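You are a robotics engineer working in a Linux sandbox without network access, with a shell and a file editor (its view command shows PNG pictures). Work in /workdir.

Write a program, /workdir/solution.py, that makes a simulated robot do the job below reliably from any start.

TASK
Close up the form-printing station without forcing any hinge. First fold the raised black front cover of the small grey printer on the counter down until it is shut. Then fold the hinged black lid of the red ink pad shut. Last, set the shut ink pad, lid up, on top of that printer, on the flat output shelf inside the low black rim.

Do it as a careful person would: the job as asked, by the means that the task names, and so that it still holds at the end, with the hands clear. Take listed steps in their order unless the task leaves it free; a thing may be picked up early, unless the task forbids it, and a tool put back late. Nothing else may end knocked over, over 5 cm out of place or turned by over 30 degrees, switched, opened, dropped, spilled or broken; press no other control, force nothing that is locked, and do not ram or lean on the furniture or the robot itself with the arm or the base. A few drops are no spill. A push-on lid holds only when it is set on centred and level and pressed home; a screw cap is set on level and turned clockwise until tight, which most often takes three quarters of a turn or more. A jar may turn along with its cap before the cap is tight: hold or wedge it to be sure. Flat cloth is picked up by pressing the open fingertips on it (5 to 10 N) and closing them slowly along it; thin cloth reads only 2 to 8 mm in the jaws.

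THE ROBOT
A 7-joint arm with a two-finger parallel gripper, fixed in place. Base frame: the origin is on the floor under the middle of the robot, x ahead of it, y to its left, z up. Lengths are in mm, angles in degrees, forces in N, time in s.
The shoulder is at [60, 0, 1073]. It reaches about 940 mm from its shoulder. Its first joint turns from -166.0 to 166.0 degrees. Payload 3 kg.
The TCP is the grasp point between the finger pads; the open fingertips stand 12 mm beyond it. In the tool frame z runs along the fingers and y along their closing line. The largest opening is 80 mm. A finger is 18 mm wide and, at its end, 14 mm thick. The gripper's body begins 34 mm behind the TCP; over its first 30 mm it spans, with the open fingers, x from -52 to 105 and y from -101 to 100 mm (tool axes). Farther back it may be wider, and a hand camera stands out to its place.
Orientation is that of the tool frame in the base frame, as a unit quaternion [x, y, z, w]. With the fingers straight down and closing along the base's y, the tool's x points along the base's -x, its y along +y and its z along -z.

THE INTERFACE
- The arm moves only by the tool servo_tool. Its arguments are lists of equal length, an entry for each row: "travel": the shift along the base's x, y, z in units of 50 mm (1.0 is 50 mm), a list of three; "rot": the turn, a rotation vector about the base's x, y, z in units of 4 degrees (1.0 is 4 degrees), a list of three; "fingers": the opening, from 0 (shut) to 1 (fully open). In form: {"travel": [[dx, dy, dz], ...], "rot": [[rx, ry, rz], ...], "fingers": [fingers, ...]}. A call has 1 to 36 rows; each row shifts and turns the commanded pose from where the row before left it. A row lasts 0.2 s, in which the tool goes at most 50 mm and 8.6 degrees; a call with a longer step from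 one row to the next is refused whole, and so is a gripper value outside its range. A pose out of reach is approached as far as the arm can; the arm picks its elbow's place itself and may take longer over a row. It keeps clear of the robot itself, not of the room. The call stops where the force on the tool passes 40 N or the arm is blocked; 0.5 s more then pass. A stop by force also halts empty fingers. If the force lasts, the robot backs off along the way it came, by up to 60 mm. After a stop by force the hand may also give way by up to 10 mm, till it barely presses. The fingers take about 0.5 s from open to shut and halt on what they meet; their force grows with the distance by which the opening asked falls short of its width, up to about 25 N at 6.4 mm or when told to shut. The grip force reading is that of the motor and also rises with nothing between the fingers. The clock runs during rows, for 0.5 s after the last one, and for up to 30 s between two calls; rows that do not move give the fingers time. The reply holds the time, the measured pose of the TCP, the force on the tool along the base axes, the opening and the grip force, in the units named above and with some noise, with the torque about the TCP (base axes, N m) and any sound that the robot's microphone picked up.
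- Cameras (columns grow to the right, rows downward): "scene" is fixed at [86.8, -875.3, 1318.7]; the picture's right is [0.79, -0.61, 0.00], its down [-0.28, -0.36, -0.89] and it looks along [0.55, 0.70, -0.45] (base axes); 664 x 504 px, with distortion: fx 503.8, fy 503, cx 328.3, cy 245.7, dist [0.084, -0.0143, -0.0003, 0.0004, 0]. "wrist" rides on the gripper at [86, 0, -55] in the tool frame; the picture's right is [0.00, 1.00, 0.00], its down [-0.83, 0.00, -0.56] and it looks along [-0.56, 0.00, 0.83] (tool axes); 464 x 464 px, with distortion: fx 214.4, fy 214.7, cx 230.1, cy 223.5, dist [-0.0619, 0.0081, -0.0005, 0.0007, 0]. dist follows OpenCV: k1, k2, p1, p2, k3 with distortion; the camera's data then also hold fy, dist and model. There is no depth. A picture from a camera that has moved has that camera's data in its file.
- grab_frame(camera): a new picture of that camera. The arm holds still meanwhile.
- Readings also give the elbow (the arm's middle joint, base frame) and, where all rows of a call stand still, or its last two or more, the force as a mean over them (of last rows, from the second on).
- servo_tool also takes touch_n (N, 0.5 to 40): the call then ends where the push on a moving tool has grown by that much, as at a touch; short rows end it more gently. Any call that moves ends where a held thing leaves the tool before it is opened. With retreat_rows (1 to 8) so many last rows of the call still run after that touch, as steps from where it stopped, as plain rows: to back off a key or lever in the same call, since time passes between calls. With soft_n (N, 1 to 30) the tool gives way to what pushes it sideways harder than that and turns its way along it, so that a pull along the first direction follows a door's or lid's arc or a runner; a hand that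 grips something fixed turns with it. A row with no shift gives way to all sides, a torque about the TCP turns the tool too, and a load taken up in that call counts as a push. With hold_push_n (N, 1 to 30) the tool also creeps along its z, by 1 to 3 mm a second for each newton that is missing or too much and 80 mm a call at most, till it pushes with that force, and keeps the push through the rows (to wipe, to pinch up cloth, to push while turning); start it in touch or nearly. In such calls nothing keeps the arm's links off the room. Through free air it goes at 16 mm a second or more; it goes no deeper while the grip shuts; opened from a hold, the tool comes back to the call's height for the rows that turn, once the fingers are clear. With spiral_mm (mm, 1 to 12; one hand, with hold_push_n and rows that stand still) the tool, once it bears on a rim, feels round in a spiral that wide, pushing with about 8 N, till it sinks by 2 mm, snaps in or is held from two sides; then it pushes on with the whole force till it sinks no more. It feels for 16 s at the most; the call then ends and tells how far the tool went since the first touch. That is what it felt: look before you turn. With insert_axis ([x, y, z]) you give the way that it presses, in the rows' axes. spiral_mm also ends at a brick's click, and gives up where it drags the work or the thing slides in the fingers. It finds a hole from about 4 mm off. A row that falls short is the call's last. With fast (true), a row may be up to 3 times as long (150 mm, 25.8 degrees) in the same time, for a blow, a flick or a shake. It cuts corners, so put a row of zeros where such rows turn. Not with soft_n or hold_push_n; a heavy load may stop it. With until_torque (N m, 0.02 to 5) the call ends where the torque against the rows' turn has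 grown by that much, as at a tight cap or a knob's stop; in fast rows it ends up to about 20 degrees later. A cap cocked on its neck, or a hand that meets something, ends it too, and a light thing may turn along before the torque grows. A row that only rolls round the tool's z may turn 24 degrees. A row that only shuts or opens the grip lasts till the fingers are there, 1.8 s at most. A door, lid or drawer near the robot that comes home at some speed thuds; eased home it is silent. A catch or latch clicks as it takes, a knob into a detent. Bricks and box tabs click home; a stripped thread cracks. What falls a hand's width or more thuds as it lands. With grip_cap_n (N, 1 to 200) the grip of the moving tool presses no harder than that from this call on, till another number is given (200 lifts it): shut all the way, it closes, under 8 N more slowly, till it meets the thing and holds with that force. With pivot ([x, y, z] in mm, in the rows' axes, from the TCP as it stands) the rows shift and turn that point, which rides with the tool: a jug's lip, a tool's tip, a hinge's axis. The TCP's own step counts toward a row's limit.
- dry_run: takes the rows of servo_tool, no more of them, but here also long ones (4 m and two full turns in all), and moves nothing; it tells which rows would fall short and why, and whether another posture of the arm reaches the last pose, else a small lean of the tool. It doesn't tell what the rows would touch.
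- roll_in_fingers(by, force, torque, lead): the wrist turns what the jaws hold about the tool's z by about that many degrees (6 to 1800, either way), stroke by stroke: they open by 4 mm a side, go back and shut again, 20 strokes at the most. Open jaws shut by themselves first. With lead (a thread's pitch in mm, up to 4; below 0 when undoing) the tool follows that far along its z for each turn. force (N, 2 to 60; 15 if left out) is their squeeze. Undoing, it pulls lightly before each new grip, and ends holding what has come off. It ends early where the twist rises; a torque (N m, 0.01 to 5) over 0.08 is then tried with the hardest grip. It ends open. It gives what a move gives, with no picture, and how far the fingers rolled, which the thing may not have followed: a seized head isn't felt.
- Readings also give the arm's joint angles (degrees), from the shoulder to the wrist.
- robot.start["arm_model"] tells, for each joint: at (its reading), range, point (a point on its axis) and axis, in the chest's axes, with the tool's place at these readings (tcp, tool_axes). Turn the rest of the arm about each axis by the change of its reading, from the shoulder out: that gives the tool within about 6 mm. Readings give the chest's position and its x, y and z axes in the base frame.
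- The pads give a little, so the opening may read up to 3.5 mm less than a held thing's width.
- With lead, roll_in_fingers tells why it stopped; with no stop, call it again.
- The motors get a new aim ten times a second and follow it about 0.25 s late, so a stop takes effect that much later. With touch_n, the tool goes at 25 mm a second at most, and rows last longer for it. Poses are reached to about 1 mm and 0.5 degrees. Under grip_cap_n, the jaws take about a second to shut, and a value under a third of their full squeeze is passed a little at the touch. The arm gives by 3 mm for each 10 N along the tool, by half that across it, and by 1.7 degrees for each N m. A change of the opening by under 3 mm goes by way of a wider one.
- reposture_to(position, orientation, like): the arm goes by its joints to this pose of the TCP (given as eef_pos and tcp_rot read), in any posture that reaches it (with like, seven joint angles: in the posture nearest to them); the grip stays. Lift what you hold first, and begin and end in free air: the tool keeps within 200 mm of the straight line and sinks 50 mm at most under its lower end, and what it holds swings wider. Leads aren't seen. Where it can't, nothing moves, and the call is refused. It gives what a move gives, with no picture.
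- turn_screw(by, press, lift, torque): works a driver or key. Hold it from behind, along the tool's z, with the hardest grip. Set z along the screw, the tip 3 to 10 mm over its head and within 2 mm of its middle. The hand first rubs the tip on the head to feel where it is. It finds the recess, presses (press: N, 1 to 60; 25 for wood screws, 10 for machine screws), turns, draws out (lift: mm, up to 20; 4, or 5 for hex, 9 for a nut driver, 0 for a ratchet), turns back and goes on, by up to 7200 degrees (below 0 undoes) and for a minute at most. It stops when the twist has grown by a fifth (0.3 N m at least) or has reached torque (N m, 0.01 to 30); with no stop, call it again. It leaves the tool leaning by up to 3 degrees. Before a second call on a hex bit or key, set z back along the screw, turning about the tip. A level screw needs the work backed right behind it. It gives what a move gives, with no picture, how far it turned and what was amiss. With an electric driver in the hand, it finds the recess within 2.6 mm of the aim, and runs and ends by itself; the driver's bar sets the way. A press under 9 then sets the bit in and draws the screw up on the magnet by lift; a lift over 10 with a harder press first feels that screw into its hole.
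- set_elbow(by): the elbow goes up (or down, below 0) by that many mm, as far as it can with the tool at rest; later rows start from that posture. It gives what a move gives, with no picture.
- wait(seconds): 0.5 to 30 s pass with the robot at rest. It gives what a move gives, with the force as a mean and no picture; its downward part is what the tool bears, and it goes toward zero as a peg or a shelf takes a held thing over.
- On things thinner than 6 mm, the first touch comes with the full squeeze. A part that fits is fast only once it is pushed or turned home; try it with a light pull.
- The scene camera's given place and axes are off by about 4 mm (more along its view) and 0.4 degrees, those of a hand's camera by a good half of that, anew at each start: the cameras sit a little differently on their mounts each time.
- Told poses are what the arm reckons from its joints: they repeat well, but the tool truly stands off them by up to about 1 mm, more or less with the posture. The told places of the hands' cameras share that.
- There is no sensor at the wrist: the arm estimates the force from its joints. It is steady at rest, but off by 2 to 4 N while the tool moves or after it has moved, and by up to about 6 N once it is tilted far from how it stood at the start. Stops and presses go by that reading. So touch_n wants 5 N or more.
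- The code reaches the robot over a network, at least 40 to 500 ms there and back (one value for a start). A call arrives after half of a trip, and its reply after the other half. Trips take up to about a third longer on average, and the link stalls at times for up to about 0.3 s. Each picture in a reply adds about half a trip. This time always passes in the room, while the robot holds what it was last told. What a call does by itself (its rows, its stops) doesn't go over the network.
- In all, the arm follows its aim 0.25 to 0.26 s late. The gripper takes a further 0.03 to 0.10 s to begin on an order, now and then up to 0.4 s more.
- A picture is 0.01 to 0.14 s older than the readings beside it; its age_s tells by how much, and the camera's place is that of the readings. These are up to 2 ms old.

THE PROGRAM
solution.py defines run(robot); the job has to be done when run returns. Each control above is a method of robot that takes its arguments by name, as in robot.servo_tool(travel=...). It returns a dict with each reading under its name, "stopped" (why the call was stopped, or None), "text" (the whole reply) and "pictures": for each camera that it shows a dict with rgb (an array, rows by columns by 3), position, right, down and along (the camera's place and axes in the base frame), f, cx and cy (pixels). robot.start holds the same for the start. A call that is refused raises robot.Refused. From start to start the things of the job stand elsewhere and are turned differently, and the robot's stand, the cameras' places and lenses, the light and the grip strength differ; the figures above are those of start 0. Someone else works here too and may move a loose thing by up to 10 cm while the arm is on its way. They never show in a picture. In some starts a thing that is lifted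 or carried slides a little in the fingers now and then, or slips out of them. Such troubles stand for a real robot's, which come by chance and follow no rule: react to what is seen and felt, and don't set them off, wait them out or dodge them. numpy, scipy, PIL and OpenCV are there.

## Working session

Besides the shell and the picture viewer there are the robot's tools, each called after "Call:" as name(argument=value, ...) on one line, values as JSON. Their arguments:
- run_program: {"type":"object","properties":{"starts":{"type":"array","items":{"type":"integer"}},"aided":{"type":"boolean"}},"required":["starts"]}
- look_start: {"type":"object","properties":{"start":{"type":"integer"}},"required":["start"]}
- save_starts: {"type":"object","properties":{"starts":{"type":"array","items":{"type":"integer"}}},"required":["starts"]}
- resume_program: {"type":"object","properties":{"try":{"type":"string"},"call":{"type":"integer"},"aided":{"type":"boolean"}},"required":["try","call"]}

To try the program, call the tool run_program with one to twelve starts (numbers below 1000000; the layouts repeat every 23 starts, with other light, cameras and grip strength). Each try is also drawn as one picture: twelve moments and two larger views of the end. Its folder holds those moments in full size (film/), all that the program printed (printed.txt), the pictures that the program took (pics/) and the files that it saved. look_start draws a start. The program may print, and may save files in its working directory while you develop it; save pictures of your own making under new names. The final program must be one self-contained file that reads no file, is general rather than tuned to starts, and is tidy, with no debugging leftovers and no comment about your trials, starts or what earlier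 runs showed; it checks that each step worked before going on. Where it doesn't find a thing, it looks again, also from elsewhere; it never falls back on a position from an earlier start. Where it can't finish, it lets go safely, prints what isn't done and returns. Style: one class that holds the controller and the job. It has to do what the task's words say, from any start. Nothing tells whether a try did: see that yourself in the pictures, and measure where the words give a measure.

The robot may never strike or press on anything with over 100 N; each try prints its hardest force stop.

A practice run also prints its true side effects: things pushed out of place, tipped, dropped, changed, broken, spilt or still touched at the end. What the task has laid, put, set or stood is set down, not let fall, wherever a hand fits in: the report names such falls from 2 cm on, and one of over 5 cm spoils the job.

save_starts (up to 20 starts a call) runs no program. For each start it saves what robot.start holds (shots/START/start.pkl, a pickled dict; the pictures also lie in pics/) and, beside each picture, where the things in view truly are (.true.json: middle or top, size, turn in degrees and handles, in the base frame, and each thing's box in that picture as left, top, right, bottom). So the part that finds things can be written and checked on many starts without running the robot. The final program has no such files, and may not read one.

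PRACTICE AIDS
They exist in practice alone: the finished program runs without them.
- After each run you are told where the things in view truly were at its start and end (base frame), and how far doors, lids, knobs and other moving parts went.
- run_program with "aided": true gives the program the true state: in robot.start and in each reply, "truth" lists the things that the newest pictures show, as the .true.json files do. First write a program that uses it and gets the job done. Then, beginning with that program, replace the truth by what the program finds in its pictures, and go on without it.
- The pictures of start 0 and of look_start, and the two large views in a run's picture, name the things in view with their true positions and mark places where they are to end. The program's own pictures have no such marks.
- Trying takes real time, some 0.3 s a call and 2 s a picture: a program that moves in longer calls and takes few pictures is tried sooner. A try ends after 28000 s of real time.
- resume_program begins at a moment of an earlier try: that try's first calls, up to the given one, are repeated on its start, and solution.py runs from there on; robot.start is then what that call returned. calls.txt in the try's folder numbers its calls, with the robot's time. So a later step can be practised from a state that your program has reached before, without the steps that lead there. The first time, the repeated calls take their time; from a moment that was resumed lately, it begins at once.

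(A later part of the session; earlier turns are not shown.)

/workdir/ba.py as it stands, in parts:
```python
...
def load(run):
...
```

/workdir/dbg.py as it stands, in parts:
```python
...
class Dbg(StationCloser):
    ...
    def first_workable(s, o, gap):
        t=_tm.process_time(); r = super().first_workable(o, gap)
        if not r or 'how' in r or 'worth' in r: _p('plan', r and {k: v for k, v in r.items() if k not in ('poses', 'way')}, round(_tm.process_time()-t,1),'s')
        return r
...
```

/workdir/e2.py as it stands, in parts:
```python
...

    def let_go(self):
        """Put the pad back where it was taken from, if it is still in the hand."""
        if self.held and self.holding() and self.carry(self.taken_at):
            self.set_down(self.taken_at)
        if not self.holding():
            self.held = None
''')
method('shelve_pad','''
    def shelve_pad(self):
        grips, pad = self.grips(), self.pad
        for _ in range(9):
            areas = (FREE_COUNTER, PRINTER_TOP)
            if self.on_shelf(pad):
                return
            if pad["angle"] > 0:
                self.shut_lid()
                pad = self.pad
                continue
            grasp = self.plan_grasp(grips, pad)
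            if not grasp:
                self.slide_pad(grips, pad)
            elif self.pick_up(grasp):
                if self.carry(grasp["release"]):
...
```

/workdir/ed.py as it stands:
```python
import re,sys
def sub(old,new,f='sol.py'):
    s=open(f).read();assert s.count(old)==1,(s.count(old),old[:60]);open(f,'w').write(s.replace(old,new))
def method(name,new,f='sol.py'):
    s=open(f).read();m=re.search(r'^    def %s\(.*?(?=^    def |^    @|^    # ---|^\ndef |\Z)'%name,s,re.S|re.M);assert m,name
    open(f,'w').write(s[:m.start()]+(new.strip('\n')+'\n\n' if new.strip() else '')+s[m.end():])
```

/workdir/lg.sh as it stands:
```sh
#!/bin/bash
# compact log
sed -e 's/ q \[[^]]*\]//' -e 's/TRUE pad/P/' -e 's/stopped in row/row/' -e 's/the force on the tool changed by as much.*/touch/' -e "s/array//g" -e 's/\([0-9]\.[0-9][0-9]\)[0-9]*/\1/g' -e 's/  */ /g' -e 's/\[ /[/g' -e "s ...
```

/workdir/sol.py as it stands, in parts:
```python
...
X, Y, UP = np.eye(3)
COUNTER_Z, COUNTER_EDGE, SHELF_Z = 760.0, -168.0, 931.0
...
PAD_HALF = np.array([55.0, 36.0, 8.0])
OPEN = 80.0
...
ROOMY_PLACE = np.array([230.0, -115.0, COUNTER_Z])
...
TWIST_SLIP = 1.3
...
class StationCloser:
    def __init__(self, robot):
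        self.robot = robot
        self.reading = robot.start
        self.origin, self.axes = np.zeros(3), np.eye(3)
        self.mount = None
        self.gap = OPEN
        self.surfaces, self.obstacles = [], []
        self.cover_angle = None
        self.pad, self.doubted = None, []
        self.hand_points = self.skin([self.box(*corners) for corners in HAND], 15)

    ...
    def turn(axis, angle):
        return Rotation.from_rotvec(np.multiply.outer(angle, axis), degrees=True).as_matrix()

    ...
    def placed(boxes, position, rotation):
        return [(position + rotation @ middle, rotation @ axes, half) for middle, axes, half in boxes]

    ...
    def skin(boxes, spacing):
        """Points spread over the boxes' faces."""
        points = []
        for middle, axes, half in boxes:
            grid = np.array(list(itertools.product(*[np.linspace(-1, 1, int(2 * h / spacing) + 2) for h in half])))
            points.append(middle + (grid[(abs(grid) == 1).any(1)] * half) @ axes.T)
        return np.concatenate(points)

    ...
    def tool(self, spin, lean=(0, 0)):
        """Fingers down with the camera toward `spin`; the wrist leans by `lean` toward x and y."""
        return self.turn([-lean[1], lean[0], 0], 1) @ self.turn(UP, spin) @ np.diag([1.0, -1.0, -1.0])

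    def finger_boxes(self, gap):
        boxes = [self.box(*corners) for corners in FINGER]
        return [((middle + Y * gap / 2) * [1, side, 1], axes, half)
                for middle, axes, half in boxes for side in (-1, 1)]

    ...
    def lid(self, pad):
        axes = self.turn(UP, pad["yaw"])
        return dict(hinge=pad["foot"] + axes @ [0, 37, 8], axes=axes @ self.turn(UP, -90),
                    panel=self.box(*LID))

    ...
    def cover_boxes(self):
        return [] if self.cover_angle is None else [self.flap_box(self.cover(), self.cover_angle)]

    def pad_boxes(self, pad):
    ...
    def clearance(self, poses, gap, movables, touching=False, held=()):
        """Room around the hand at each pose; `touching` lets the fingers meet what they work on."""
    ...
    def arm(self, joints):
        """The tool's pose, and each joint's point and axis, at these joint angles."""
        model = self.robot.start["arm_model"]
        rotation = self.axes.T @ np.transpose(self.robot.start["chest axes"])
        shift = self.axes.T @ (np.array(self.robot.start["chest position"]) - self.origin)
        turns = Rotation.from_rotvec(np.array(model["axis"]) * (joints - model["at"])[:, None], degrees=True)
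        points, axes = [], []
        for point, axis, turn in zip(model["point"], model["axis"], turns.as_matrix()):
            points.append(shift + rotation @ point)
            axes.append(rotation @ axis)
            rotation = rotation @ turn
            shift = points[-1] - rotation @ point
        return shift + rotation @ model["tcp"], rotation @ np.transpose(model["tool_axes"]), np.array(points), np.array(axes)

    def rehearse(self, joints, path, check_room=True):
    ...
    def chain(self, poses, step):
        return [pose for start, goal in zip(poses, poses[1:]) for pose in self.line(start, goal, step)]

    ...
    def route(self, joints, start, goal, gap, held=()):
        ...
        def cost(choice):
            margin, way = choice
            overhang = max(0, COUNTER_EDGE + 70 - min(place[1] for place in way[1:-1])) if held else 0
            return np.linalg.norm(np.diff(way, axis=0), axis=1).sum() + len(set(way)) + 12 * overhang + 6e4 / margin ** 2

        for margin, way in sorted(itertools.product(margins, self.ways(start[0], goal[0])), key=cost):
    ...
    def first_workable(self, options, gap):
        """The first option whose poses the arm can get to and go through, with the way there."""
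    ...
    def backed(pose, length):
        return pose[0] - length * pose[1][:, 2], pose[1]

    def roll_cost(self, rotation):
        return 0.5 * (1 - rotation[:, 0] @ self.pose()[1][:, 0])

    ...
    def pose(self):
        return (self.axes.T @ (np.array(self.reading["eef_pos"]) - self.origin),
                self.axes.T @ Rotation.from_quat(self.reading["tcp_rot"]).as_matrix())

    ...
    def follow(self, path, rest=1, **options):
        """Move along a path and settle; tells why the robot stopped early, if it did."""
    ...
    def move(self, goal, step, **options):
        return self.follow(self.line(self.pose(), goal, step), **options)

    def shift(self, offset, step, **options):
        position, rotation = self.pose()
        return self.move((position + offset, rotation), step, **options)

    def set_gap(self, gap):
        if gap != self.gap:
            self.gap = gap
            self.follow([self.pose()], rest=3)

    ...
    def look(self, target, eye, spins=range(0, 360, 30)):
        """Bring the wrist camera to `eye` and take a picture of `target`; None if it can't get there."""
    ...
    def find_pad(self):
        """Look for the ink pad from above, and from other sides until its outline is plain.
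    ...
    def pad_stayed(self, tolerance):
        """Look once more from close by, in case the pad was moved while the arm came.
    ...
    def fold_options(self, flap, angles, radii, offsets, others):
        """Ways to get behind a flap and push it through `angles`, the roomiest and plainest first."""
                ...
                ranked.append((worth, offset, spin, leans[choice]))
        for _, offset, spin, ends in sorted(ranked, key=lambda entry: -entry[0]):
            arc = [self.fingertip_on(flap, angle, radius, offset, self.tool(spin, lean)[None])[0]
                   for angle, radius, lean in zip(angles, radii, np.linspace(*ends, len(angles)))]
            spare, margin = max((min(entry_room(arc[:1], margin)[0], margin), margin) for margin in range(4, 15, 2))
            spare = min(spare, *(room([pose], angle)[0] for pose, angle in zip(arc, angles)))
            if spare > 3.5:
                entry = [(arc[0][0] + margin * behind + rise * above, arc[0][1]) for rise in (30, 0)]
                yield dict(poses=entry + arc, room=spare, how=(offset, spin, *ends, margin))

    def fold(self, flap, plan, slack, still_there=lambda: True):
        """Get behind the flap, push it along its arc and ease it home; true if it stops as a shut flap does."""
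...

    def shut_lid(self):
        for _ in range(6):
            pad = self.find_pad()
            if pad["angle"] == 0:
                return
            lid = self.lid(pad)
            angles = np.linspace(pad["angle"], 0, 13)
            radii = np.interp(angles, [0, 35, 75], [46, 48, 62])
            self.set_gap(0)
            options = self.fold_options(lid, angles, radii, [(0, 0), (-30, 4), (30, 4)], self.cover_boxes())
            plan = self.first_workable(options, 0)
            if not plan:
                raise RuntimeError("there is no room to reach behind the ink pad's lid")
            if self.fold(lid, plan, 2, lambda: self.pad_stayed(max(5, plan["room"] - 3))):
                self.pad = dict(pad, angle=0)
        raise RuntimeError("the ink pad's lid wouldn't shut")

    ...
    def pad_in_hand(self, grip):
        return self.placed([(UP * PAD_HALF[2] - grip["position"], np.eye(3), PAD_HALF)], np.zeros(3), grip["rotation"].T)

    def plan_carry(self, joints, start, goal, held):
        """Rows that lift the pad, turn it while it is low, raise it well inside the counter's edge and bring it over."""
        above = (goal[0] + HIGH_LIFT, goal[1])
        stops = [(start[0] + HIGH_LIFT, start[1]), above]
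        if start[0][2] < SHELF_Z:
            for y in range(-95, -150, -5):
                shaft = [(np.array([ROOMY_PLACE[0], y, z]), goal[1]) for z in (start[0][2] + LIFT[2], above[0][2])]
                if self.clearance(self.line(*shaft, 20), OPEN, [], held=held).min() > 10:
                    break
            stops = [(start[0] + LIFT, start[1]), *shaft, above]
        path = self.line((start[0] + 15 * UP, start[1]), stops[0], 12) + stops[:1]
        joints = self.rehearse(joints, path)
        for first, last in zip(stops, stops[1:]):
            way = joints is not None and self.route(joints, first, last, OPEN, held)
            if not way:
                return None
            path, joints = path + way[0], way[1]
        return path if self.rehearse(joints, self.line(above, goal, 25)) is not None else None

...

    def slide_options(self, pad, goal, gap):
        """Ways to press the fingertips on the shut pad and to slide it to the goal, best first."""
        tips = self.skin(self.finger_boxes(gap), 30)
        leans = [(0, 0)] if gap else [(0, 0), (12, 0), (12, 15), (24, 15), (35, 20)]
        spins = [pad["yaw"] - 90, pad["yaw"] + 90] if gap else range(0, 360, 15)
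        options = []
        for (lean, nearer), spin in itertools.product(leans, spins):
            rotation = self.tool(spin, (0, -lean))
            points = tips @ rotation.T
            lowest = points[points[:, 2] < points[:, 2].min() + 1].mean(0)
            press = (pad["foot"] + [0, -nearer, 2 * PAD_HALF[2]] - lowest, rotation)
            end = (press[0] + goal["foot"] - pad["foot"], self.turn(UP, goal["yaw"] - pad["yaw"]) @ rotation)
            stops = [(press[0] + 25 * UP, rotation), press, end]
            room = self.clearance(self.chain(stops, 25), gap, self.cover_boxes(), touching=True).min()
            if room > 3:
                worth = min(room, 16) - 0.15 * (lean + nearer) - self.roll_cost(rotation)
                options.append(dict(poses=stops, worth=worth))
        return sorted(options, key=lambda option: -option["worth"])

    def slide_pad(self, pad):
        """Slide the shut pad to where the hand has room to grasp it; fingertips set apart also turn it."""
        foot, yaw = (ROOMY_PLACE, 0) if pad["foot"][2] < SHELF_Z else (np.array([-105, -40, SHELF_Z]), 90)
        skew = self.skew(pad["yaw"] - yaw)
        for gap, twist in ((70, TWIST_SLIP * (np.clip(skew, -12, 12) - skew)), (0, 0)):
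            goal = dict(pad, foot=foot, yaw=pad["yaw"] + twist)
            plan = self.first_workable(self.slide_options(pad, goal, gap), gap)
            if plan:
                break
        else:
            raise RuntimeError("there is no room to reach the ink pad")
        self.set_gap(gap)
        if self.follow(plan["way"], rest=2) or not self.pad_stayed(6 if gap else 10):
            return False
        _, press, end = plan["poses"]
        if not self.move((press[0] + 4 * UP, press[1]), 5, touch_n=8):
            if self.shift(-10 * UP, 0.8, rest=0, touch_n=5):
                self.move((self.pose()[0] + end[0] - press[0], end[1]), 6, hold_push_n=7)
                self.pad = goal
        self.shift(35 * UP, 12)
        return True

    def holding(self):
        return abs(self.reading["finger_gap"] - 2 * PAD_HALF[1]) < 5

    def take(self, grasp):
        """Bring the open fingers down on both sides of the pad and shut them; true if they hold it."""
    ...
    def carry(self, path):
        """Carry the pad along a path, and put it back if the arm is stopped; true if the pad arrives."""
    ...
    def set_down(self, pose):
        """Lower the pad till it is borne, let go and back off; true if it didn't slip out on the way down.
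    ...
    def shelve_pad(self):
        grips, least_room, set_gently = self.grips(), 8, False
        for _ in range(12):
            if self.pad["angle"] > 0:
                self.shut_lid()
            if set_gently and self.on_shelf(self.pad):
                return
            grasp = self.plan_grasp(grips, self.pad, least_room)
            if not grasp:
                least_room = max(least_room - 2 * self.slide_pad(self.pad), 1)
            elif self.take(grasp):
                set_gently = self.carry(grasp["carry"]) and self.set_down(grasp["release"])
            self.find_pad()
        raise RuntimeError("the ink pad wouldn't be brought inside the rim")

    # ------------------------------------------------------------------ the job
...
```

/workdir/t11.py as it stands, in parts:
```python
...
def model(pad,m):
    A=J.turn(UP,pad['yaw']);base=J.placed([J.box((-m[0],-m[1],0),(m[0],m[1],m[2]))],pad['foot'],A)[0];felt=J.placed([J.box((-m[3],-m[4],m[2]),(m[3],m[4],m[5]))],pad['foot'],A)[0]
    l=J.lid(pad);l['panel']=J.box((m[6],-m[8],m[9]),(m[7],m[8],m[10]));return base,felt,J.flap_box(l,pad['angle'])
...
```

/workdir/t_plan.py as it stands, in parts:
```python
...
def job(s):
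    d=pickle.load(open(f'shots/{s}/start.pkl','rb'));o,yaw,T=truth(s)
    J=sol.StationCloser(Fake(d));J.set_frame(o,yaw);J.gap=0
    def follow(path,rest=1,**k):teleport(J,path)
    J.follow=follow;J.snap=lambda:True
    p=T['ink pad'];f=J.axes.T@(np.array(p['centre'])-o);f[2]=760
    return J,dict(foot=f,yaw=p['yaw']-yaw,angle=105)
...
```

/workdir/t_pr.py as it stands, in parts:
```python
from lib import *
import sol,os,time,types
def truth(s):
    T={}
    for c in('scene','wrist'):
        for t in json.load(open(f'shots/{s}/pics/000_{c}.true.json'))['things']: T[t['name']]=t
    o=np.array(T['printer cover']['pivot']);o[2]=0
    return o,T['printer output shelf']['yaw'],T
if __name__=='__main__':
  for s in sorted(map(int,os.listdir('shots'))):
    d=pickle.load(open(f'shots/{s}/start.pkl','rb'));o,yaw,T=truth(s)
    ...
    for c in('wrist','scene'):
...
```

```bash
cd /workdir && export OMP_NUM_THREADS=1 OPENBLAS_NUM_THREADS=1 && (timeout 540 python3 mc.py 11 40 > mc11.txt 2>&1 &) ; timeout 540 python3 mc.py 12 40 > mc12.txt 2>&1; sleep 15; tail -n 45 mc11.txt | cut -c1-170; tail -n 45 mc12.txt | cut -c1-170
```

```text
11 s3 [225. -72.] -170 lid 13 slid0 grasp 20 rel y-25 cam0.9 tilt0.42 lowy -115 highy -115 maxz 1036 n 43 t10.8
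12 s14 [189. -91.] -17 lid 10 slid0 grasp 10 rel y-25 cam0.9 tilt0.50 lowy -115 highy -130 maxz 1037 n 86 t18.9
13 s20 [ 228. -123.] 113 lid 10 slid70 grasp 13 rel y0 cam0.8 tilt0.57 lowy -115 highy -100 maxz 1050 n 49 t0.5
14 s3 [246. -77.] 94 lid 14 slid0 slid70 grasp 13 rel y0 cam0.8 tilt0.57 lowy -115 highy -100 maxz 1050 n 48 t1.9
15 s21 [ 236. -120.] 79 lid 13 slid70 grasp 10 rel y-25 cam0.9 tilt0.42 lowy -115 highy -115 maxz 1036 n 46 t35.9
16 s12 [ 215. -125.] -55 lid 13 grasp 12 rel y0 cam-1.0 tilt0.26 lowy -125 highy -100 maxz 1036 n 41 t0.3
17 s17 [242. -58.] -174 lid 7 slid0 grasp 13 rel y0 cam0.8 tilt0.57 lowy -115 highy -100 maxz 1050 n 49 t1.1
(short)18 s20 [ 169. -133.] -111 lid 11 slid0 slid0 slid70 grasp 12 rel y0 cam0.9 tilt0.50 lowy -115 highy -110 maxz 1037 n 48 t3.0
19 s13 [197. -60.] 101 lid 6 slid0 slid70 grasp 16 rel y-25 cam-1.0 tilt-0.09 lowy -115 highy -100 maxz 1050 n 50 t1.1
20 s20 [ 219. -122.] 8 lid 13 grasp 16 rel y-25 cam0.9 tilt0.42 lowy -122 highy -115 maxz 1036 n 43 t5.8
21 s6 [ 216. -135.] -86 lid 6 slid0 slid70 grasp 20 rel y0 cam0.9 tilt0.42 lowy -115 highy -115 maxz 1036 n 44 t1.4
22 s17 [ 241. -130.] -8 lid 13 grasp 22 rel y0 cam0.8 tilt0.57 lowy -130 highy -100 maxz 1050 n 49 t0.3
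23 s0 [212. -98.] -157 lid 14 slid0 grasp 17 rel y-25 cam-1.0 tilt-0.09 lowy -115 highy -100 maxz 1050 n 52 t0.9
24 s8 [211. -75.] 2 lid None slid0 grasp 19 rel y0 cam0.9 tilt0.42 lowy -115 highy -115 maxz 1036 n 45 t0.8
25 s11 [212. -96.] -130 lid 14 slid0 slid70 grasp 15 rel y0 cam0.8 tilt0.57 lowy -115 highy -100 maxz 1050 n 50 t16.1
26 s19 [226. -99.] 166 lid 14 slid0 grasp 6 rel y-48 cam0.9 tilt0.34 lowy -125 highy -125 maxz 1036 n 43 t18.4
27 s0 [ 197. -122.] -64 lid 14 grasp 8 rel y-25 cam-0.9 tilt0.50 lowy -122 highy -100 maxz 1037 n 38 t0.4
28 s15 [ 234. -115.] 131 lid 8 slid70 grasp 14 rel y0 cam0.8 tilt0.57 lowy -115 highy -100 maxz 1050 n 50 t0.6
29 s21 [226. -80.] -85 lid 13 slid0 slid70 grasp 20 rel y-25 cam0.9 tilt0.42 lowy -115 highy -115 maxz 1036 n 43 t9.2
30 s2 [ 214. -125.] 33 lid 14 slid0 slid70 grasp 13 rel y-48 cam0.8 tilt0.57 lowy -115 highy -100 maxz 1050 n 47 t1.0
31 s12 [ 252. -131.] -162 lid 9 grasp 15 rel y-25 cam-1.0 tilt0.17 lowy -131 highy -100 maxz 1035 n 45 t8.3
32 s20 [236. -95.] -64 lid 11 slid0 slid70 grasp 14 rel y0 cam0.8 tilt0.57 lowy -115 highy -100 maxz 1050 n 49 t1.0
33 s20 [238. -97.] 92 lid 14 slid0 slid70 grasp 13 rel y0 cam0.8 tilt0.57 lowy -115 highy -100 maxz 1050 n 48 t1.2
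34 s1 [ 258. -134.] 128 lid 11 slid70 grasp 15 rel y-25 cam0.8 tilt0.57 lowy -115 highy -100 maxz 1050 n 49 t0.4
35 s2 [ 204. -135.] -164 lid 11 slid0 grasp 13 rel y-48 cam0.8 tilt0.57 lowy -115 highy -100 maxz 1050 n 45 t1.0
36 s8 [180. -84.] -83 lid 14 slid0 slid70 grasp 20 rel y0 cam0.9 tilt0.42 lowy -115 highy -115 maxz 1036 n 44 t1.0
37 s3 [ 249. -128.] 73 lid 14 slid70 grasp 12 rel y-25 cam0.9 tilt0.42 lowy -115 highy -115 maxz 1036 n 45 t8.6
38 s5 [224. -89.] -6 lid None slid0 grasp 11 rel y0 cam0.8 tilt0.57 lowy -115 highy -100 maxz 1050 n 51 t0.5
39 s22 [ 231. -121.] -70 lid 13 slid70 grasp 17 rel y-25 cam-1.0 tilt-0.09 lowy -115 highy -100 maxz 1050 n 49 t0.5
40 s12 [201. -72.] 83 lid 4 slid0 slid70 grasp 12 rel y-25 cam1.0 tilt0.17 lowy -135 highy -135 maxz 1035 n 43 t14.5
41 s15 [240. -99.] 44 lid 13 grasp 13 rel y-48 cam-0.9 tilt0.34 lowy -99 highy -100 maxz 1036 n 40 t6.9
42 s2 [ 233. -128.] 118 lid 4 slid70 grasp 14 rel y-48 cam0.8 tilt0.57 lowy -115 highy -100 maxz 1050 n 47 t0.4
43 s11 [ 238. -111.] 91 lid 12 slid70 grasp 12 rel y0 cam0.8 tilt0.57 lowy -115 highy -100 maxz 1050 n 48 t0.5
44 s15 [ 193. -113.] 174 lid 14 grasp 18 rel y0 cam0.8 tilt0.57 lowy -115 highy -115 maxz 1050 n 95 t7.5
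45 s21 [239. -92.] 62 lid 14 slid0 slid70 grasp 14 rel y0 cam0.8 tilt0.57 lowy -115 highy -100 maxz 1050 n 50 t11.6
46 s11 [266. -81.] 89 lid 14 slid0 slid70 grasp 8 rel y-48 cam0.9 tilt0.34 lowy -125 highy -125 maxz 1036 n 43 t12.9
47 s2 [ 233. -123.] 92 lid 7 slid70 grasp 13 rel y-48 cam0.8 tilt0.57 lowy -115 highy -100 maxz 1050 n 46 t0.4
48 s2 [239. -81.] 70 lid 13 slid0 slid70 grasp 11 rel y-48 cam0.8 tilt0.57 lowy -115 highy -100 maxz 1050 n 48 t0.9
49 s0 [239. -94.] 45 lid 13 grasp 13 rel y0 cam-1.0 tilt0.17 lowy -95 highy -100 maxz 1035 n 42 t0.3
50 s17 [233. -93.] -84 lid 12 slid0 slid70 grasp 19 rel y-48 cam0.9 tilt0.34 lowy -125 highy -125 maxz 1036 n 40 t1.1
12 s14 [189. -91.] -17 lid 10 slid0 grasp 10 rel y-25 cam0.9 tilt0.50 lowy -115 highy -130 maxz 1037 n 86 t18.7
13 s20 [ 228. -123.] 113 lid 10 slid70 grasp 13 rel y0 cam0.8 tilt0.57 lowy -115 highy -100 maxz 1050 n 49 t0.4
14 s3 [246. -77.] 94 lid 14 slid0 slid70 grasp 13 rel y0 cam0.8 tilt0.57 lowy -115 highy -100 maxz 1050 n 48 t1.1
15 s21 [ 236. -120.] 79 lid 13 slid70 grasp 10 rel y-25 cam0.9 tilt0.42 lowy -115 highy -115 maxz 1036 n 46 t36.9
16 s12 [ 215. -125.] -55 lid 13 grasp 12 rel y0 cam-1.0 tilt0.26 lowy -125 highy -100 maxz 1036 n 41 t0.3
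17 s17 [242. -58.] -174 lid 7 slid0 grasp 13 rel y0 cam0.8 tilt0.57 lowy -115 highy -100 maxz 1050 n 49 t0.8
(short)18 s20 [ 169. -133.] -111 lid 11 slid0 slid0 slid70 grasp 12 rel y0 cam0.9 tilt0.50 lowy -115 highy -110 maxz 1037 n 48 t2.2
19 s13 [197. -60.] 101 lid 6 slid0 slid70 grasp 16 rel y-25 cam-1.0 tilt-0.09 lowy -115 highy -100 maxz 1050 n 50 t1.1
20 s20 [ 219. -122.] 8 lid 13 grasp 16 rel y-25 cam0.9 tilt0.42 lowy -122 highy -115 maxz 1036 n 43 t4.1
21 s6 [ 216. -135.] -86 lid 6 slid0 slid70 grasp 20 rel y0 cam0.9 tilt0.42 lowy -115 highy -115 maxz 1036 n 44 t2.3
22 s17 [ 241. -130.] -8 lid 13 grasp 22 rel y0 cam0.8 tilt0.57 lowy -130 highy -100 maxz 1050 n 49 t0.3
23 s0 [212. -98.] -157 lid 14 slid0 grasp 17 rel y-25 cam-1.0 tilt-0.09 lowy -115 highy -100 maxz 1050 n 52 t1.1
24 s8 [211. -75.] 2 lid None slid0 grasp 19 rel y0 cam0.9 tilt0.42 lowy -115 highy -115 maxz 1036 n 45 t0.6
25 s11 [212. -96.] -130 lid 14 slid0 slid70 grasp 15 rel y0 cam0.8 tilt0.57 lowy -115 highy -100 maxz 1050 n 50 t15.3
26 s19 [226. -99.] 166 lid 14 slid0 grasp 6 rel y-48 cam0.9 tilt0.34 lowy -125 highy -125 maxz 1036 n 43 t17.2
27 s0 [ 197. -122.] -64 lid 14 grasp 8 rel y-25 cam-0.9 tilt0.50 lowy -122 highy -100 maxz 1037 n 38 t0.3
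28 s15 [ 234. -115.] 131 lid 8 slid70 grasp 14 rel y0 cam0.8 tilt0.57 lowy -115 highy -100 maxz 1050 n 50 t0.5
29 s21 [226. -80.] -85 lid 13 slid0 slid70 grasp 20 rel y-25 cam0.9 tilt0.42 lowy -115 highy -115 maxz 1036 n 43 t9.2
30 s2 [ 214. -125.] 33 lid 14 slid0 slid70 grasp 13 rel y-48 cam0.8 tilt0.57 lowy -115 highy -100 maxz 1050 n 47 t1.1
31 s12 [ 252. -131.] -162 lid 9 grasp 15 rel y-25 cam-1.0 tilt0.17 lowy -131 highy -100 maxz 1035 n 45 t7.8
32 s20 [236. -95.] -64 lid 11 slid0 slid70 grasp 14 rel y0 cam0.8 tilt0.57 lowy -115 highy -100 maxz 1050 n 49 t0.9
33 s20 [238. -97.] 92 lid 14 slid0 slid70 grasp 13 rel y0 cam0.8 tilt0.57 lowy -115 highy -100 maxz 1050 n 48 t1.4
34 s1 [ 258. -134.] 128 lid 11 slid70 grasp 15 rel y-25 cam0.8 tilt0.57 lowy -115 highy -100 maxz 1050 n 49 t0.4
35 s2 [ 204. -135.] -164 lid 11 slid0 grasp 13 rel y-48 cam0.8 tilt0.57 lowy -115 highy -100 maxz 1050 n 45 t1.0
36 s8 [180. -84.] -83 lid 14 slid0 slid70 grasp 20 rel y0 cam0.9 tilt0.42 lowy -115 highy -115 maxz 1036 n 44 t1.3
37 s3 [ 249. -128.] 73 lid 14 slid70 grasp 12 rel y-25 cam0.9 tilt0.42 lowy -115 highy -115 maxz 1036 n 45 t9.6
38 s5 [224. -89.] -6 lid None slid0 grasp 11 rel y0 cam0.8 tilt0.57 lowy -115 highy -100 maxz 1050 n 51 t0.7
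39 s22 [ 231. -121.] -70 lid 13 slid70 grasp 17 rel y-25 cam-1.0 tilt-0.09 lowy -115 highy -100 maxz 1050 n 49 t0.5
40 s12 [201. -72.] 83 lid 4 slid0 slid70 grasp 12 rel y-25 cam1.0 tilt0.17 lowy -135 highy -135 maxz 1035 n 43 t15.9
41 s15 [240. -99.] 44 lid 13 grasp 13 rel y-48 cam-0.9 tilt0.34 lowy -99 highy -100 maxz 1036 n 40 t4.8
42 s2 [ 233. -128.] 118 lid 4 slid70 grasp 14 rel y-48 cam0.8 tilt0.57 lowy -115 highy -100 maxz 1050 n 47 t0.2
43 s11 [ 238. -111.] 91 lid 12 slid70 grasp 12 rel y0 cam0.8 tilt0.57 lowy -115 highy -100 maxz 1050 n 48 t0.3
44 s15 [ 193. -113.] 174 lid 14 grasp 18 rel y0 cam0.8 tilt0.57 lowy -115 highy -115 maxz 1050 n 95 t10.5
45 s21 [239. -92.] 62 lid 14 slid0 slid70 grasp 14 rel y0 cam0.8 tilt0.57 lowy -115 highy -100 maxz 1050 n 50 t11.9
46 s11 [266. -81.] 89 lid 14 slid0 slid70 grasp 8 rel y-48 cam0.9 tilt0.34 lowy -125 highy -125 maxz 1036 n 43 t11.8
47 s2 [ 233. -123.] 92 lid 7 slid70 grasp 13 rel y-48 cam0.8 tilt0.57 lowy -115 highy -100 maxz 1050 n 46 t0.2
48 s2 [239. -81.] 70 lid 13 slid0 slid70 grasp 11 rel y-48 cam0.8 tilt0.57 lowy -115 highy -100 maxz 1050 n 48 t0.9
49 s0 [239. -94.] 45 lid 13 grasp 13 rel y0 cam-1.0 tilt0.17 lowy -95 highy -100 maxz 1035 n 42 t0.3
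50 s17 [233. -93.] -84 lid 12 slid0 slid70 grasp 19 rel y-48 cam0.9 tilt0.34 lowy -125 highy -125 maxz 1036 n 40 t1.4
51 s8 [ 196. -108.] -100 lid 7 slid0 slid70 grasp 9 rel y0 cam0.9 tilt0.42 lowy -115 highy -115 maxz 1036 n 47 t5.3
```

```bash
cd /workdir && export OMP_NUM_THREADS=1 OPENBLAS_NUM_THREADS=1 && cat > t30.py <<'E'
from t_plan import *
def tryit(s,foot,yaw):
    J,_=job(s)
    pad=dict(foot=np.array([*foot,760.]),yaw=yaw,angle=105)
    J.look(np.array([-20,-70,931]),np.array([-20,-200,1180.]),[-90]);J.cover_angle=0
    J.look(C,C+[0,-65,240]);J.pad=pad
    a=np.linspace(105,0,13);out=[]
    for name,offs,rad in (('std',[(0,0),(-30,4),(30,4)],[46,48,62]),('wide',[(-46,0),(46,0)],[46,48,62]),('tip',[(0,0),(-30,4),(30,4),(-46,6),(46,6)],[46,52,66])):
        t=time.time();O=list(J.fold_options(J.lid(pad),a,np.interp(a,[0,35,75],rad),offs,J.cover_boxes()));P=J.first_workable(iter(O),0)
        out.append((name,len(O),P and (round(float(P['room']),1),P['how'][:2],P['how'][2].round().tolist(),P['how'][3].round().tolist(),P['how'][4]),round(time.time()-t,1)))
    print(s,foot,yaw,*out,sep='\n   ')
for s,f,y in ((8,(211,-75),2),(5,(224,-89),-6),(3,(220,-65),0),(12,(200,-85),20)):tryit(s,f,y)
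E
timeout 500 python3 t30.py; python3 - <<'E'
import json,glob,numpy as np
for s in range(23):
    f=glob.glob(f'/workdir/shots/{s}/pics/*scene*.true.json') or glob.glob(f'/workdir/shots/{s}/**/*.true.json',recursive=True)
    T={}
    for g in glob.glob(f'/workdir/shots/{s}/**/*.true.json',recursive=True):
        d=json.load(open(g));d=d if isinstance(d,list) else d.get('things',d)
        for t in d:T[t['name']]=t
    print(s,T.get('printer cover',{}).get('now'),T.get('ink pad lid',{}).get('now'),end=' | ')
E
```

```text
8
   (211, -75)
   2
   ('std', 0, None, 9.9)
   ('wide', 0, None, 4.2)
   ('tip', 0, None, 14.5)
5
   (224, -89)
   -6
   ('std', 0, None, 7.5)
   ('wide', 0, None, 4.4)
   ('tip', 8, (6.5, (30, 270), [-0.0, -45.0], [-12.0, 0.0], 8), 12.1)
3
   (220, -65)
   0
   ('std', 0, None, 8.4)
   ('wide', 0, None, 4.6)
   ('tip', 0, None, 11.4)
12
   (200, -85)
   20
   ('std', 1, (4.4, (-30, 285), [-0.0, -35.0], [12.0, 0.0], 6), 6.7)
   ('wide', 0, None, 4.4)
   ('tip', 6, (6.0, (0, 285), [-0.0, -45.0], [8.0, -8.0], 6), 13.4)
0 80.0 105.1 | 1 80.0 105.1 | 2 80.0 105.1 | 3 80.0 105.1 | 4 80.0 105.1 | 5 80.0 105.1 | 6 80.0 105.1 | 7 80.0 105.1 | 8 80.0 105.1 | 9 80.0 105.1 | 10 80.0 105.1 | 11 80.0 105.1 | 12 80.0 105.1 | 13 80.0 105.1 | 14 80.0 105.1 | 15 80.0 105.1 | 16 80.0 105.1 | 17 80.0 105.1 | 18 80.0 105.1 | 19 80.0 105.1 | 20 80.0 105.0 | 21 80.0 105.1 | 22 80.0 105.1 | 
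```

```bash
cd /workdir && export OMP_NUM_THREADS=1 OPENBLAS_NUM_THREADS=1 && cat > t31.py <<'E'
from t_plan import *
for s in range(23):
    J,p=job(s);print(s,p['foot'][:2].round(),round((p['yaw']+180)%360-180),end=' | ')
E
python3 t31.py; echo; for d in runs/*_start22 runs/*_start30; do echo $d; [ -f $d/log.txt ] && grep -o 'TRUE pad \[[^]]*\] yaw [-0-9]*' $d/log.txt | uniq | head -4; done
```

```text
0 [216. -79.] -46 | 1 [ 226. -109.] 10 | 2 [201. -87.] -67 | 3 [231. -91.] 168 | 4 [ 203. -105.] -66 | 5 [ 227. -125.] 174 | 6 [ 253. -122.] -93 | 7 [229. -78.] -56 | 8 [232. -76.] 91 | 9 [223. -98.] 116 | 10 [220. -88.] 106 | 11 [212. -95.] 167 | 12 [221. -94.] 1 | 13 [ 202. -110.] -79 | 14 [223. -87.] 155 | 15 [230. -57.] 164 | 16 [221. -91.] -172 | 17 [ 198. -126.] -1 | 18 [213. -91.] 85 | 19 [191. -92.] -109 | 20 [ 214. -117.] 63 | 21 [ 204. -128.] -180 | 22 [ 214. -123.] 160 | 
runs/019_start22
TRUE pad [ 215.3 -122.9  766. ] yaw 160
TRUE pad [ 215.9 -123.1  766. ] yaw 160
TRUE pad [208.8 -60.1 766. ] yaw 172
TRUE pad [207.8 -56.1 766. ] yaw 172
runs/012_start30
TRUE pad [223.6 -80.1 766. ] yaw -56
TRUE pad [229.6 -76.7 766. ] yaw -56
TRUE pad [162.4 -74.8 766. ] yaw -68
TRUE pad [157.4 -76.9 766. ] yaw -84
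```

```bash
cd /workdir && export OMP_NUM_THREADS=1 OPENBLAS_NUM_THREADS=1 && cat > t32.py <<'E'
from t_plan import *
def tryit(s,d,dyaw,ang):
    J,pad=job(s)
    pad=dict(foot=pad['foot']+[*d,0],yaw=pad['yaw']+dyaw,angle=ang)
    J.look(np.array([-20,-70,931]),np.array([-20,-200,1180.]),[-90]);J.cover_angle=0
    J.look(C,C+[0,-65,240]);J.pad=pad
    a=np.linspace(ang,0,13);out=[]
    for name,offs,rad in (('std',[(0,0),(-30,4),(30,4)],[46,48,62]),('tip',[(0,0),(-30,4),(30,4)],[46,52,66])):
        t=time.time();O=list(J.fold_options(J.lid(pad),a,np.interp(a,[0,35,75],rad),offs,J.cover_boxes()));P=J.first_workable(iter(O),0)
        out.append((name,len(O),P and (round(float(P['room']),1),P['how'][:2],P['how'][2].round().tolist(),P['how'][4])))
    print(s,d,dyaw,ang,*out,flush=True)
s=int(sys.argv[1])
for d,y,a in (((0,0),0,105),((0,2),0,107),((0,4),-1,108),((0,8),0,105),((0,12),0,105)):tryit(s,d,y,a)
E
(timeout 500 python3 t32.py 12 > a.txt &) ; timeout 500 python3 t32.py 0 > b.txt; sleep 10; cat a.txt b.txt; ls -d runs/*_start12 runs/*_start35; ./lg.sh $(basename $(ls -d runs/*_start12|tail -1)) | grep -E '^plan|spot_pad|stayed' | head
```

```text
12 (0, 0) 0 105 ('std', 3, (6.8, (-30, 270), [-0.0, -35.0], 8)) ('tip', 7, (6.0, (-30, 285), [-0.0, -45.0], 6))
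12 (0, 2) 0 107 ('std', 0, None) ('tip', 6, (6.0, (-30, 270), [-0.0, -35.0], 6))
12 (0, 4) -1 108 ('std', 0, None) ('tip', 2, (4.0, (-30, 270), [-0.0, -35.0], 4))
12 (0, 8) 0 105 ('std', 0, None) ('tip', 2, (4.0, (-30, 270), [-0.0, -35.0], 4))
12 (0, 12) 0 105 ('std', 0, None) ('tip', 0, None)
0 (0, 0) 0 105 ('std', 9, (11.3, (30, 255), [-0.0, -35.0], 12)) ('tip', 13, (10.8, (0, 270), [-0.0, -45.0], 12))
0 (0, 2) 0 107 ('std', 6, (9.3, (30, 255), [-0.0, -35.0], 12)) ('tip', 8, (10.0, (0, 270), [-0.0, -45.0], 10))
0 (0, 4) -1 108 ('std', 6, (7.7, (30, 255), [-0.0, -35.0], 12)) ('tip', 8, (9.0, (0, 270), [-0.0, -45.0], 10))
0 (0, 8) 0 105 ('std', 3, (4.9, (30, 270), [-0.0, -35.0], 14)) ('tip', 8, (7.6, (0, 255), [-0.0, -45.0], 8))
0 (0, 12) 0 105 ('std', 2, (4.9, (30, 270), [-0.0, -35.0], 14)) ('tip', 7, (4.9, (30, 270), [-0.0, -35.0], 14))
runs/007_start12
runs/008_start12
runs/009_start12
runs/010_start12
runs/011_start12
plan {room: 14, how: (-110, 15, ([0., 0.]), ([24.7, -24.7]), 14)} 0.9 s
spot_pad {foot: ([222.8, -91.4, 760. ]), yaw: 0.88, angle: 104.0, share: 1.0} P [221. -93.3 766. ] yaw 1 tilt 0 lid 105.1 cov -0.0
plan {room: 6, how: (-30, 270, ([-0., -35.]), ([12., 0.]), 6)} 1.6 s
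stayed True {foot: ([222. , -93.2, 760. ]), yaw: 1.01, angle: 104.0, share: 0.95} P [221. -93.3 766. ] yaw 1 tilt 0 lid 105.1 cov -0.0
stayed True {foot: ([222.1, -92.8, 760. ]), yaw: 1.27, angle: 104.0, share: 0.9} P [221. -93.3 766. ] yaw 1 tilt 0 lid 105.1 cov -0.0
spot_pad {foot: ([223.8, -108.4, 760. ]), yaw: 6.36, angle: 0, share: 0.86} P [223. -109.3 766. ] yaw 6 tilt 0 lid -0.0 cov -0.0ls: cannot access 'runs/*_start35': No such file or directory
```

```bash
cd /workdir && cat > e40.py <<'E'
from ed import *
sub("yield dict(poses=entry + arc, room=spare, how=(offset, spin, *ends, margin))","yield dict(poses=entry + arc, room=spare)")
sub("""        return shift + rotation @ model["tcp"], rotation @ np.transpose(model["tool_axes"]), np.array(points), np.array(axes)
""","""        frame = rotation @ np.transpose(model["tool_axes"])
        return shift + rotation @ model["tcp"], frame, np.array(points), np.array(axes)
""")
sub("""            return np.linalg.norm(np.diff(way, axis=0), axis=1).sum() + len(set(way)) + 12 * overhang + 6e4 / margin ** 2
""","""            length = np.linalg.norm(np.diff(way, axis=0), axis=1).sum()
            return length + len(set(way)) + 12 * overhang + 6e4 / margin ** 2
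""")
sub("""        return self.placed([(UP * PAD_HALF[2] - grip["position"], np.eye(3), PAD_HALF)], np.zeros(3), grip["rotation"].T)
""","""        body = (UP * PAD_HALF[2] - grip["position"], np.eye(3), PAD_HALF)
        return self.placed([body], np.zeros(3), grip["rotation"].T)
""")
sub('''"""Rows that lift the pad, turn it while it is low, raise it well inside the counter's edge and bring it over."""''',
    '''"""Rows that lift the pad, turn it while low, raise it well inside the counter's edge and bring it over."""''')
method('shut_lid','''
    def lid_options(self, pad):
        """Ways to fold the pad's lid; in the later ones, the fingertip reaches less far behind it."""
        angles = np.linspace(pad["angle"], 0, 13)
        for radii in ((46, 48, 62), (46, 52, 66)):
            yield from self.fold_options(self.lid(pad), angles, np.interp(angles, [0, 35, 75], radii),
                                         [(0, 0), (-30, 4), (30, 4)], self.cover_boxes())

    def shut_lid(self):
        """Fold the lid until the pad is seen to be shut; with no room behind the lid, draw the pad out first."""
        for _ in range(7):
            pad = self.find_pad()
            if pad["angle"] == 0:
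                return
            self.set_gap(0)
            plan = self.first_workable(self.lid_options(pad), 0)
            if not plan:
                self.slide_pad(pad)
            elif self.fold(self.lid(pad), plan, 2, lambda: self.pad_stayed(max(5, plan["room"] - 3))):
                self.pad = dict(pad, angle=0)
        raise RuntimeError("the ink pad's lid wouldn't shut")
''')
method('slide_options','''
    def slide_options(self, pad, goal, gap):
        """Ways to press the fingertips on the pad and to slide it to the goal, best first."""
        boxes = self.pad_boxes(pad)
        top = boxes[0][0] + UP * boxes[0][2][2]
        tips = self.skin(self.finger_boxes(gap), 30)
        leans = [(0, 0)] if gap else [(0, 0), (12, 0), (12, 15), (24, 15), (35, 20)]
        spins = [pad["yaw"] - 90, pad["yaw"] + 90] if gap else range(0, 360, 15)
        options = []
        for (lean, nearer), spin in itertools.product(leans, spins):
            rotation = self.tool(spin, (0, -lean))
            points = tips @ rotation.T
            lowest = points[points[:, 2] < points[:, 2].min() + 1].mean(0)
            press = (top - nearer * Y - lowest, rotation)
            end = (press[0] + goal["foot"] - pad["foot"], self.turn(UP, goal["yaw"] - pad["yaw"]) @ rotation)
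            stops = [(press[0] + 25 * UP, rotation), press, end]
            room = min(self.clearance(stops[:2], gap, boxes, touching=True).min(),
                       self.clearance(self.chain(stops, 25), gap, self.cover_boxes(), touching=True).min())
            if room > 3:
                worth = min(room, 16) - 0.15 * (lean + nearer) - self.roll_cost(rotation)
                options.append(dict(poses=stops, worth=worth))
        return sorted(options, key=lambda option: -option["worth"])
''')
method('slide_pad','''
    def slide_pad(self, pad):
        """Try to slide the pad to where the hand has room around it; fingertips set apart also turn it."""
        foot, yaw = (ROOMY_PLACE, 0) if pad["foot"][2] < SHELF_Z else (np.array([-105, -40, SHELF_Z]), 90)
        skew = self.skew(pad["yaw"] - yaw)
        for gap, twist in ((70, TWIST_SLIP * (np.clip(skew, -12, 12) - skew)), (0, 0)):
            goal = dict(pad, foot=foot, yaw=pad["yaw"] + twist)
            plan = self.first_workable(self.slide_options(pad, goal, gap), gap)
            if plan:
                break
        else:
            return
        self.set_gap(gap)
        if self.follow(plan["way"], rest=2) or not self.pad_stayed(6 if gap else 10):
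            return
        _, press, end = plan["poses"]
        if not self.move((press[0] + 4 * UP, press[1]), 5, touch_n=8):
            if self.shift(-10 * UP, 0.8, rest=0, touch_n=5):
                self.move((self.pose()[0] + end[0] - press[0], end[1]), 6, hold_push_n=7)
                self.pad = goal
        self.shift(35 * UP, 12)
''')
sub("""            if not grasp:
                least_room = max(least_room - 2 * self.slide_pad(self.pad), 1)
            elif self.take(grasp):
                set_gently = self.carry(grasp["carry"]) and self.set_down(grasp["release"])
""","""            if not grasp:
                self.slide_pad(self.pad)
                least_room = max(least_room - 2, 1)
            elif self.take(grasp):
                set_gently = self.carry(grasp["carry"]) and self.set_down(grasp["release"])
                self.lost_hold |= not set_gently
""")
sub("""        self.pad, self.doubted = None, []
""","""        self.pad, self.doubted, self.lost_hold = None, [], False
""")
method('work','''
    def let_go(self):
        """Lower a pad that is still in the hand onto what is under it, and back off."""
        if self.gap == 0 and self.holding():
            self.shift(-300 * UP, 5, touch_n=7)
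            self.set_gap(OPEN)
            self.move(self.backed(self.pose(), 45), 12)

    def work(self):
        steps = [("find the printer", self.find_station), ("shut the printer's cover", self.shut_cover),
                 ("shut the ink pad", self.shut_lid), ("set the ink pad on the shelf", self.shelve_pad)]
        for index, (_, step) in enumerate(steps):
            try:
                step()
            except (RuntimeError, self.robot.Refused) as trouble:
                print(f"Stopped: {trouble}. Not done: {'; '.join(name for name, _ in steps[index:])}.")
                self.let_go()
                return
        print("Done: the cover and the ink pad are shut, and the pad lies on the output shelf.")
        if self.lost_hold:
            print("The pad left the fingers on the way and looks alike either way up: check that its lid is on top.")
''')
E
python3 e40.py && awk 'length>120{print FILENAME": "FNR": "length}' sol.py; tail -12 sol.py; sed -i "s/if not r or 'how' in r or 'worth' in r/if not r or 'room' in r or 'worth' in r/" dbg.py
cat > hook2.py <<'E'
# test hook: first try reaches less far behind the lid, or draws the open pad out
_lo=Dbg.lid_options
def _opts(s,pad):
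    s.k=getattr(s,'k',0)+1
    a=np.linspace(pad['angle'],0,13)
    if s.k>1: return _lo(s,pad)
    if MODE=='tip': return s.fold_options(s.lid(pad),a,np.interp(a,[0,35,75],(46,52,66)),[(0,0),(-30,4),(30,4)],s.cover_boxes())
    return iter(())
Dbg.lid_options=_opts
Dbg.shelve_pad=lambda s:None
E
(cat sol.py dbg.py hook2.py; echo "MODE='tip'") > solution.py
```

```text
                step()
            except (RuntimeError, self.robot.Refused) as trouble:
                print(f"Stopped: {trouble}. Not done: {'; '.join(name for name, _ in steps[index:])}.")
                self.let_go()
                return
        print("Done: the cover and the ink pad are shut, and the pad lies on the output shelf.")
        if self.lost_hold:
            print("The pad left the fingers on the way and looks alike either way up: check that its lid is on top.")


def run(robot):
    StationCloser(robot).work()
```

Call:
run_program(starts=[12,0], aided=true)

```text
start 12: the program ran to its end; ended at 74 s after 21 calls; force stops 0; side effects: none; picture: runs/022_start12/film.png
truly, at the start (base frame, mm): printer cover middle [752.0, 270.0, 937.0], turned to 80.0 degrees (shut 0.0, open 135.0); ink pad lid middle [708.0, 104.0, 802.0], turned to 105.1 degrees (shut 0.0, open 178.0); ink pad middle [656.0, 103.0, 766.0], turned -89.0 degrees; printer output shelf top [750.0, 460.0, 931.0], turned -90.0 degrees
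truly, at the end (base frame, mm): printer cover middle [752.0, 298.0, 871.0], turned to -0.0 degrees (shut 0.0, open 135.0); ink pad lid middle [649.0, 102.0, 774.0], turned to -0.0 degrees (shut 0.0, open 178.0); ink pad middle [649.0, 102.0, 766.0], turned -85.0 degrees; printer power switch middle [586.0, 235.0, 789.0], turned to -12.0 degrees (shut -12.0, open 12.0); paper guide middle [674.0, 242.0, 813.0], slid to 0.0 (shut 0.0, open 34.0); fish skin crisp middle [656.0, -5.0, 797.0], turned -155.0 degrees; fish skin crisp middle [625.0, -20.0, 798.0], turned -153.0 degrees; fish skin crisp middle [643.0, -19.0, 790.0], turned -162.0 degrees; fish skin crisp middle [677.0, -16.0, 792.0], turned -149.0 degrees; fish skin crisp middle [605.0, -31.0, 781.0], turned -141.0 degrees; fish skin crisp middle [656.0, -35.0, 802.0], turned -172.0 degrees; fish skin crisp middle [674.0, -11.0, 779.0], turned -179.0 degrees; fish skin crisp middle [628.0, -41.0, 789.0], turned -172.0 degrees; fish skin crisp middle [607.0, -39.0, 774.0], turned -169.0 degrees; fish skin crisp middle [648.0, -32.0, 774.0], turned -166.0 degrees; fish skin crisp middle [653.0, -43.0, 790.0], turned -164.0 degrees
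truly, parts that move: printer cover turns from 0 (shut) to 135 (open) degrees: 80 at the start, -0 to 80 on the way, -0 at the end; ink pad lid turns from 0 (shut) to 178 (open) degrees: 105.1 at the start, -0 to 105.1 on the way, -0 at the end; paper guide slides from 0 (shut) to 34 (open) mm: 0 at the start, 0 to 0 on the way, 0 at the end; printer power switch turns from -12 (shut) to 12 (open) degrees: -12 at the start, -12 to -12 on the way, -12 at the end; print key slides from 0 (shut) to 2 (open) mm: -0 at the start, -0 to -0 on the way, -0 at the end
Done: the cover and the ink pad are shut, and the pad lies on the output shelf.

start 0: the program ran to its end; ended at 72 s after 22 calls; force stops 0; side effects: none; picture: runs/022_start0/film.png
truly, at the start (base frame, mm): printer cover middle [652.0, -411.0, 937.0], turned to 80.0 degrees (shut 0.0, open 135.0); ink pad lid middle [479.0, -521.0, 802.0], turned to 105.1 degrees (shut 0.0, open 178.0); ink pad middle [480.0, -469.0, 766.0], turned 179.0 degrees; printer output shelf top [785.0, -276.0, 931.0], turned -135.0 degrees; printer power switch middle [510.0, -319.0, 789.0], turned to -12.0 degrees (shut -12.0, open 12.0); paper guide middle [578.0, -376.0, 813.0], slid to 0.0 (shut 0.0, open 34.0)
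truly, at the end (base frame, mm): printer cover middle [672.0, -391.0, 871.0], turned to -0.0 degrees (shut 0.0, open 135.0); ink pad lid middle [482.0, -453.0, 774.0], turned to -0.0 degrees (shut 0.0, open 178.0); ink pad middle [482.0, -453.0, 766.0], turned 180.0 degrees; printer output shelf top [785.0, -276.0, 931.0], turned -135.0 degrees; printer power switch middle [510.0, -319.0, 789.0], turned to -12.0 degrees (shut -12.0, open 12.0); paper guide middle [578.0, -376.0, 813.0], slid to 0.0 (shut 0.0, open 34.0); fish skin crisp middle [390.0, -538.0, 797.0], turned 160.0 degrees; fish skin crisp middle [357.0, -527.0, 798.0], turned 162.0 degrees; fish skin crisp middle [371.0, -538.0, 790.0], turned 153.0 degrees; fish skin crisp middle [397.0, -561.0, 792.0], turned 166.0 degrees; fish skin crisp middle [335.0, -521.0, 781.0], turned 174.0 degrees; fish skin crisp middle [369.0, -560.0, 802.0], turned 143.0 degrees; fish skin crisp middle [398.0, -555.0, 779.0], turned 136.0 degrees; fish skin crisp middle [345.0, -544.0, 789.0], turned 143.0 degrees; fish skin crisp middle [331.0, -527.0, 774.0], turned 146.0 degrees; fish skin crisp middle [365.0, -552.0, 774.0], turned 149.0 degrees
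truly, parts that move: printer cover turns from 0 (shut) to 135 (open) degrees: 80 at the start, -0 to 80 on the way, -0 at the end; ink pad lid turns from 0 (shut) to 178 (open) degrees: 105.1 at the start, -0 to 105.1 on the way, -0 at the end; printer power switch turns from -12 (shut) to 12 (open) degrees: -12 at the start, -12 to -12 on the way, -12 at the end; paper guide slides from 0 (shut) to 34 (open) mm: 0 at the start, 0 to 0 on the way, 0 at the end; print key slides from 0 (shut) to 2 (open) mm: -0 at the start, -0 to -0 on the way, -0 at the end
Done: the cover and the ink pad are shut, and the pad lies on the output shelf.
```

```bash
cd /workdir && (cat sol.py dbg.py hook2.py; echo "MODE='draw'") > solution.py && export OMP_NUM_THREADS=1 OPENBLAS_NUM_THREADS=1 && cat > t33.py <<'E'
from t_plan import *
for s,foot,yaw in ((8,(211,-75),2),(3,(220,-65),0),(1,(226,-60),10),(17,(198,-62),-1),(12,(250,-70),1),(12,(180,-70),-12),(0,(216,-66),-30)):
    J,_=job(s)
    pad=dict(foot=np.array([*foot,760.]),yaw=yaw,angle=105)
    J.look(np.array([-20,-70,931]),np.array([-20,-200,1180.]),[-90]);J.cover_angle=0
    J.look(C,C+[0,-65,240]);J.pad=pad
    J.pad_stayed=lambda t:True;mv=J.shift;J.shift=lambda o,st,**k:(mv(o,st),k.get('touch_n'))[1]
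    J.slide_pad(pad);print(s,foot,yaw,'->',J.pad['foot'],J.pad['yaw'],J.gap,J.pose()[1][:,2].round(2),flush=True)
E
timeout 400 python3 t33.py
```

```text
8 (211, -75) 2 -> [ 230. -115.  760.] 2 0 [ 0.   0.4 -0.9]
3 (220, -65) 0 -> [ 230. -115.  760.] 0 0 [ 0.   0.4 -0.9]
1 (226, -60) 10 -> [ 230. -115.  760.] 10 0 [ 0.   0.4 -0.9]
17 (198, -62) -1 -> [ 230. -115.  760.] -1 0 [ 0.   0.4 -0.9]
12 (250, -70) 1 -> [ 230. -115.  760.] 1 0 [ 0.   0.4 -0.9]
12 (180, -70) -12 -> [ 230. -115.  760.] -12 0 [ 0.   0.6 -0.8]
0 (216, -66) -30 -> [ 230. -115.  760.] -30 0 [ 0.   0.4 -0.9]
```

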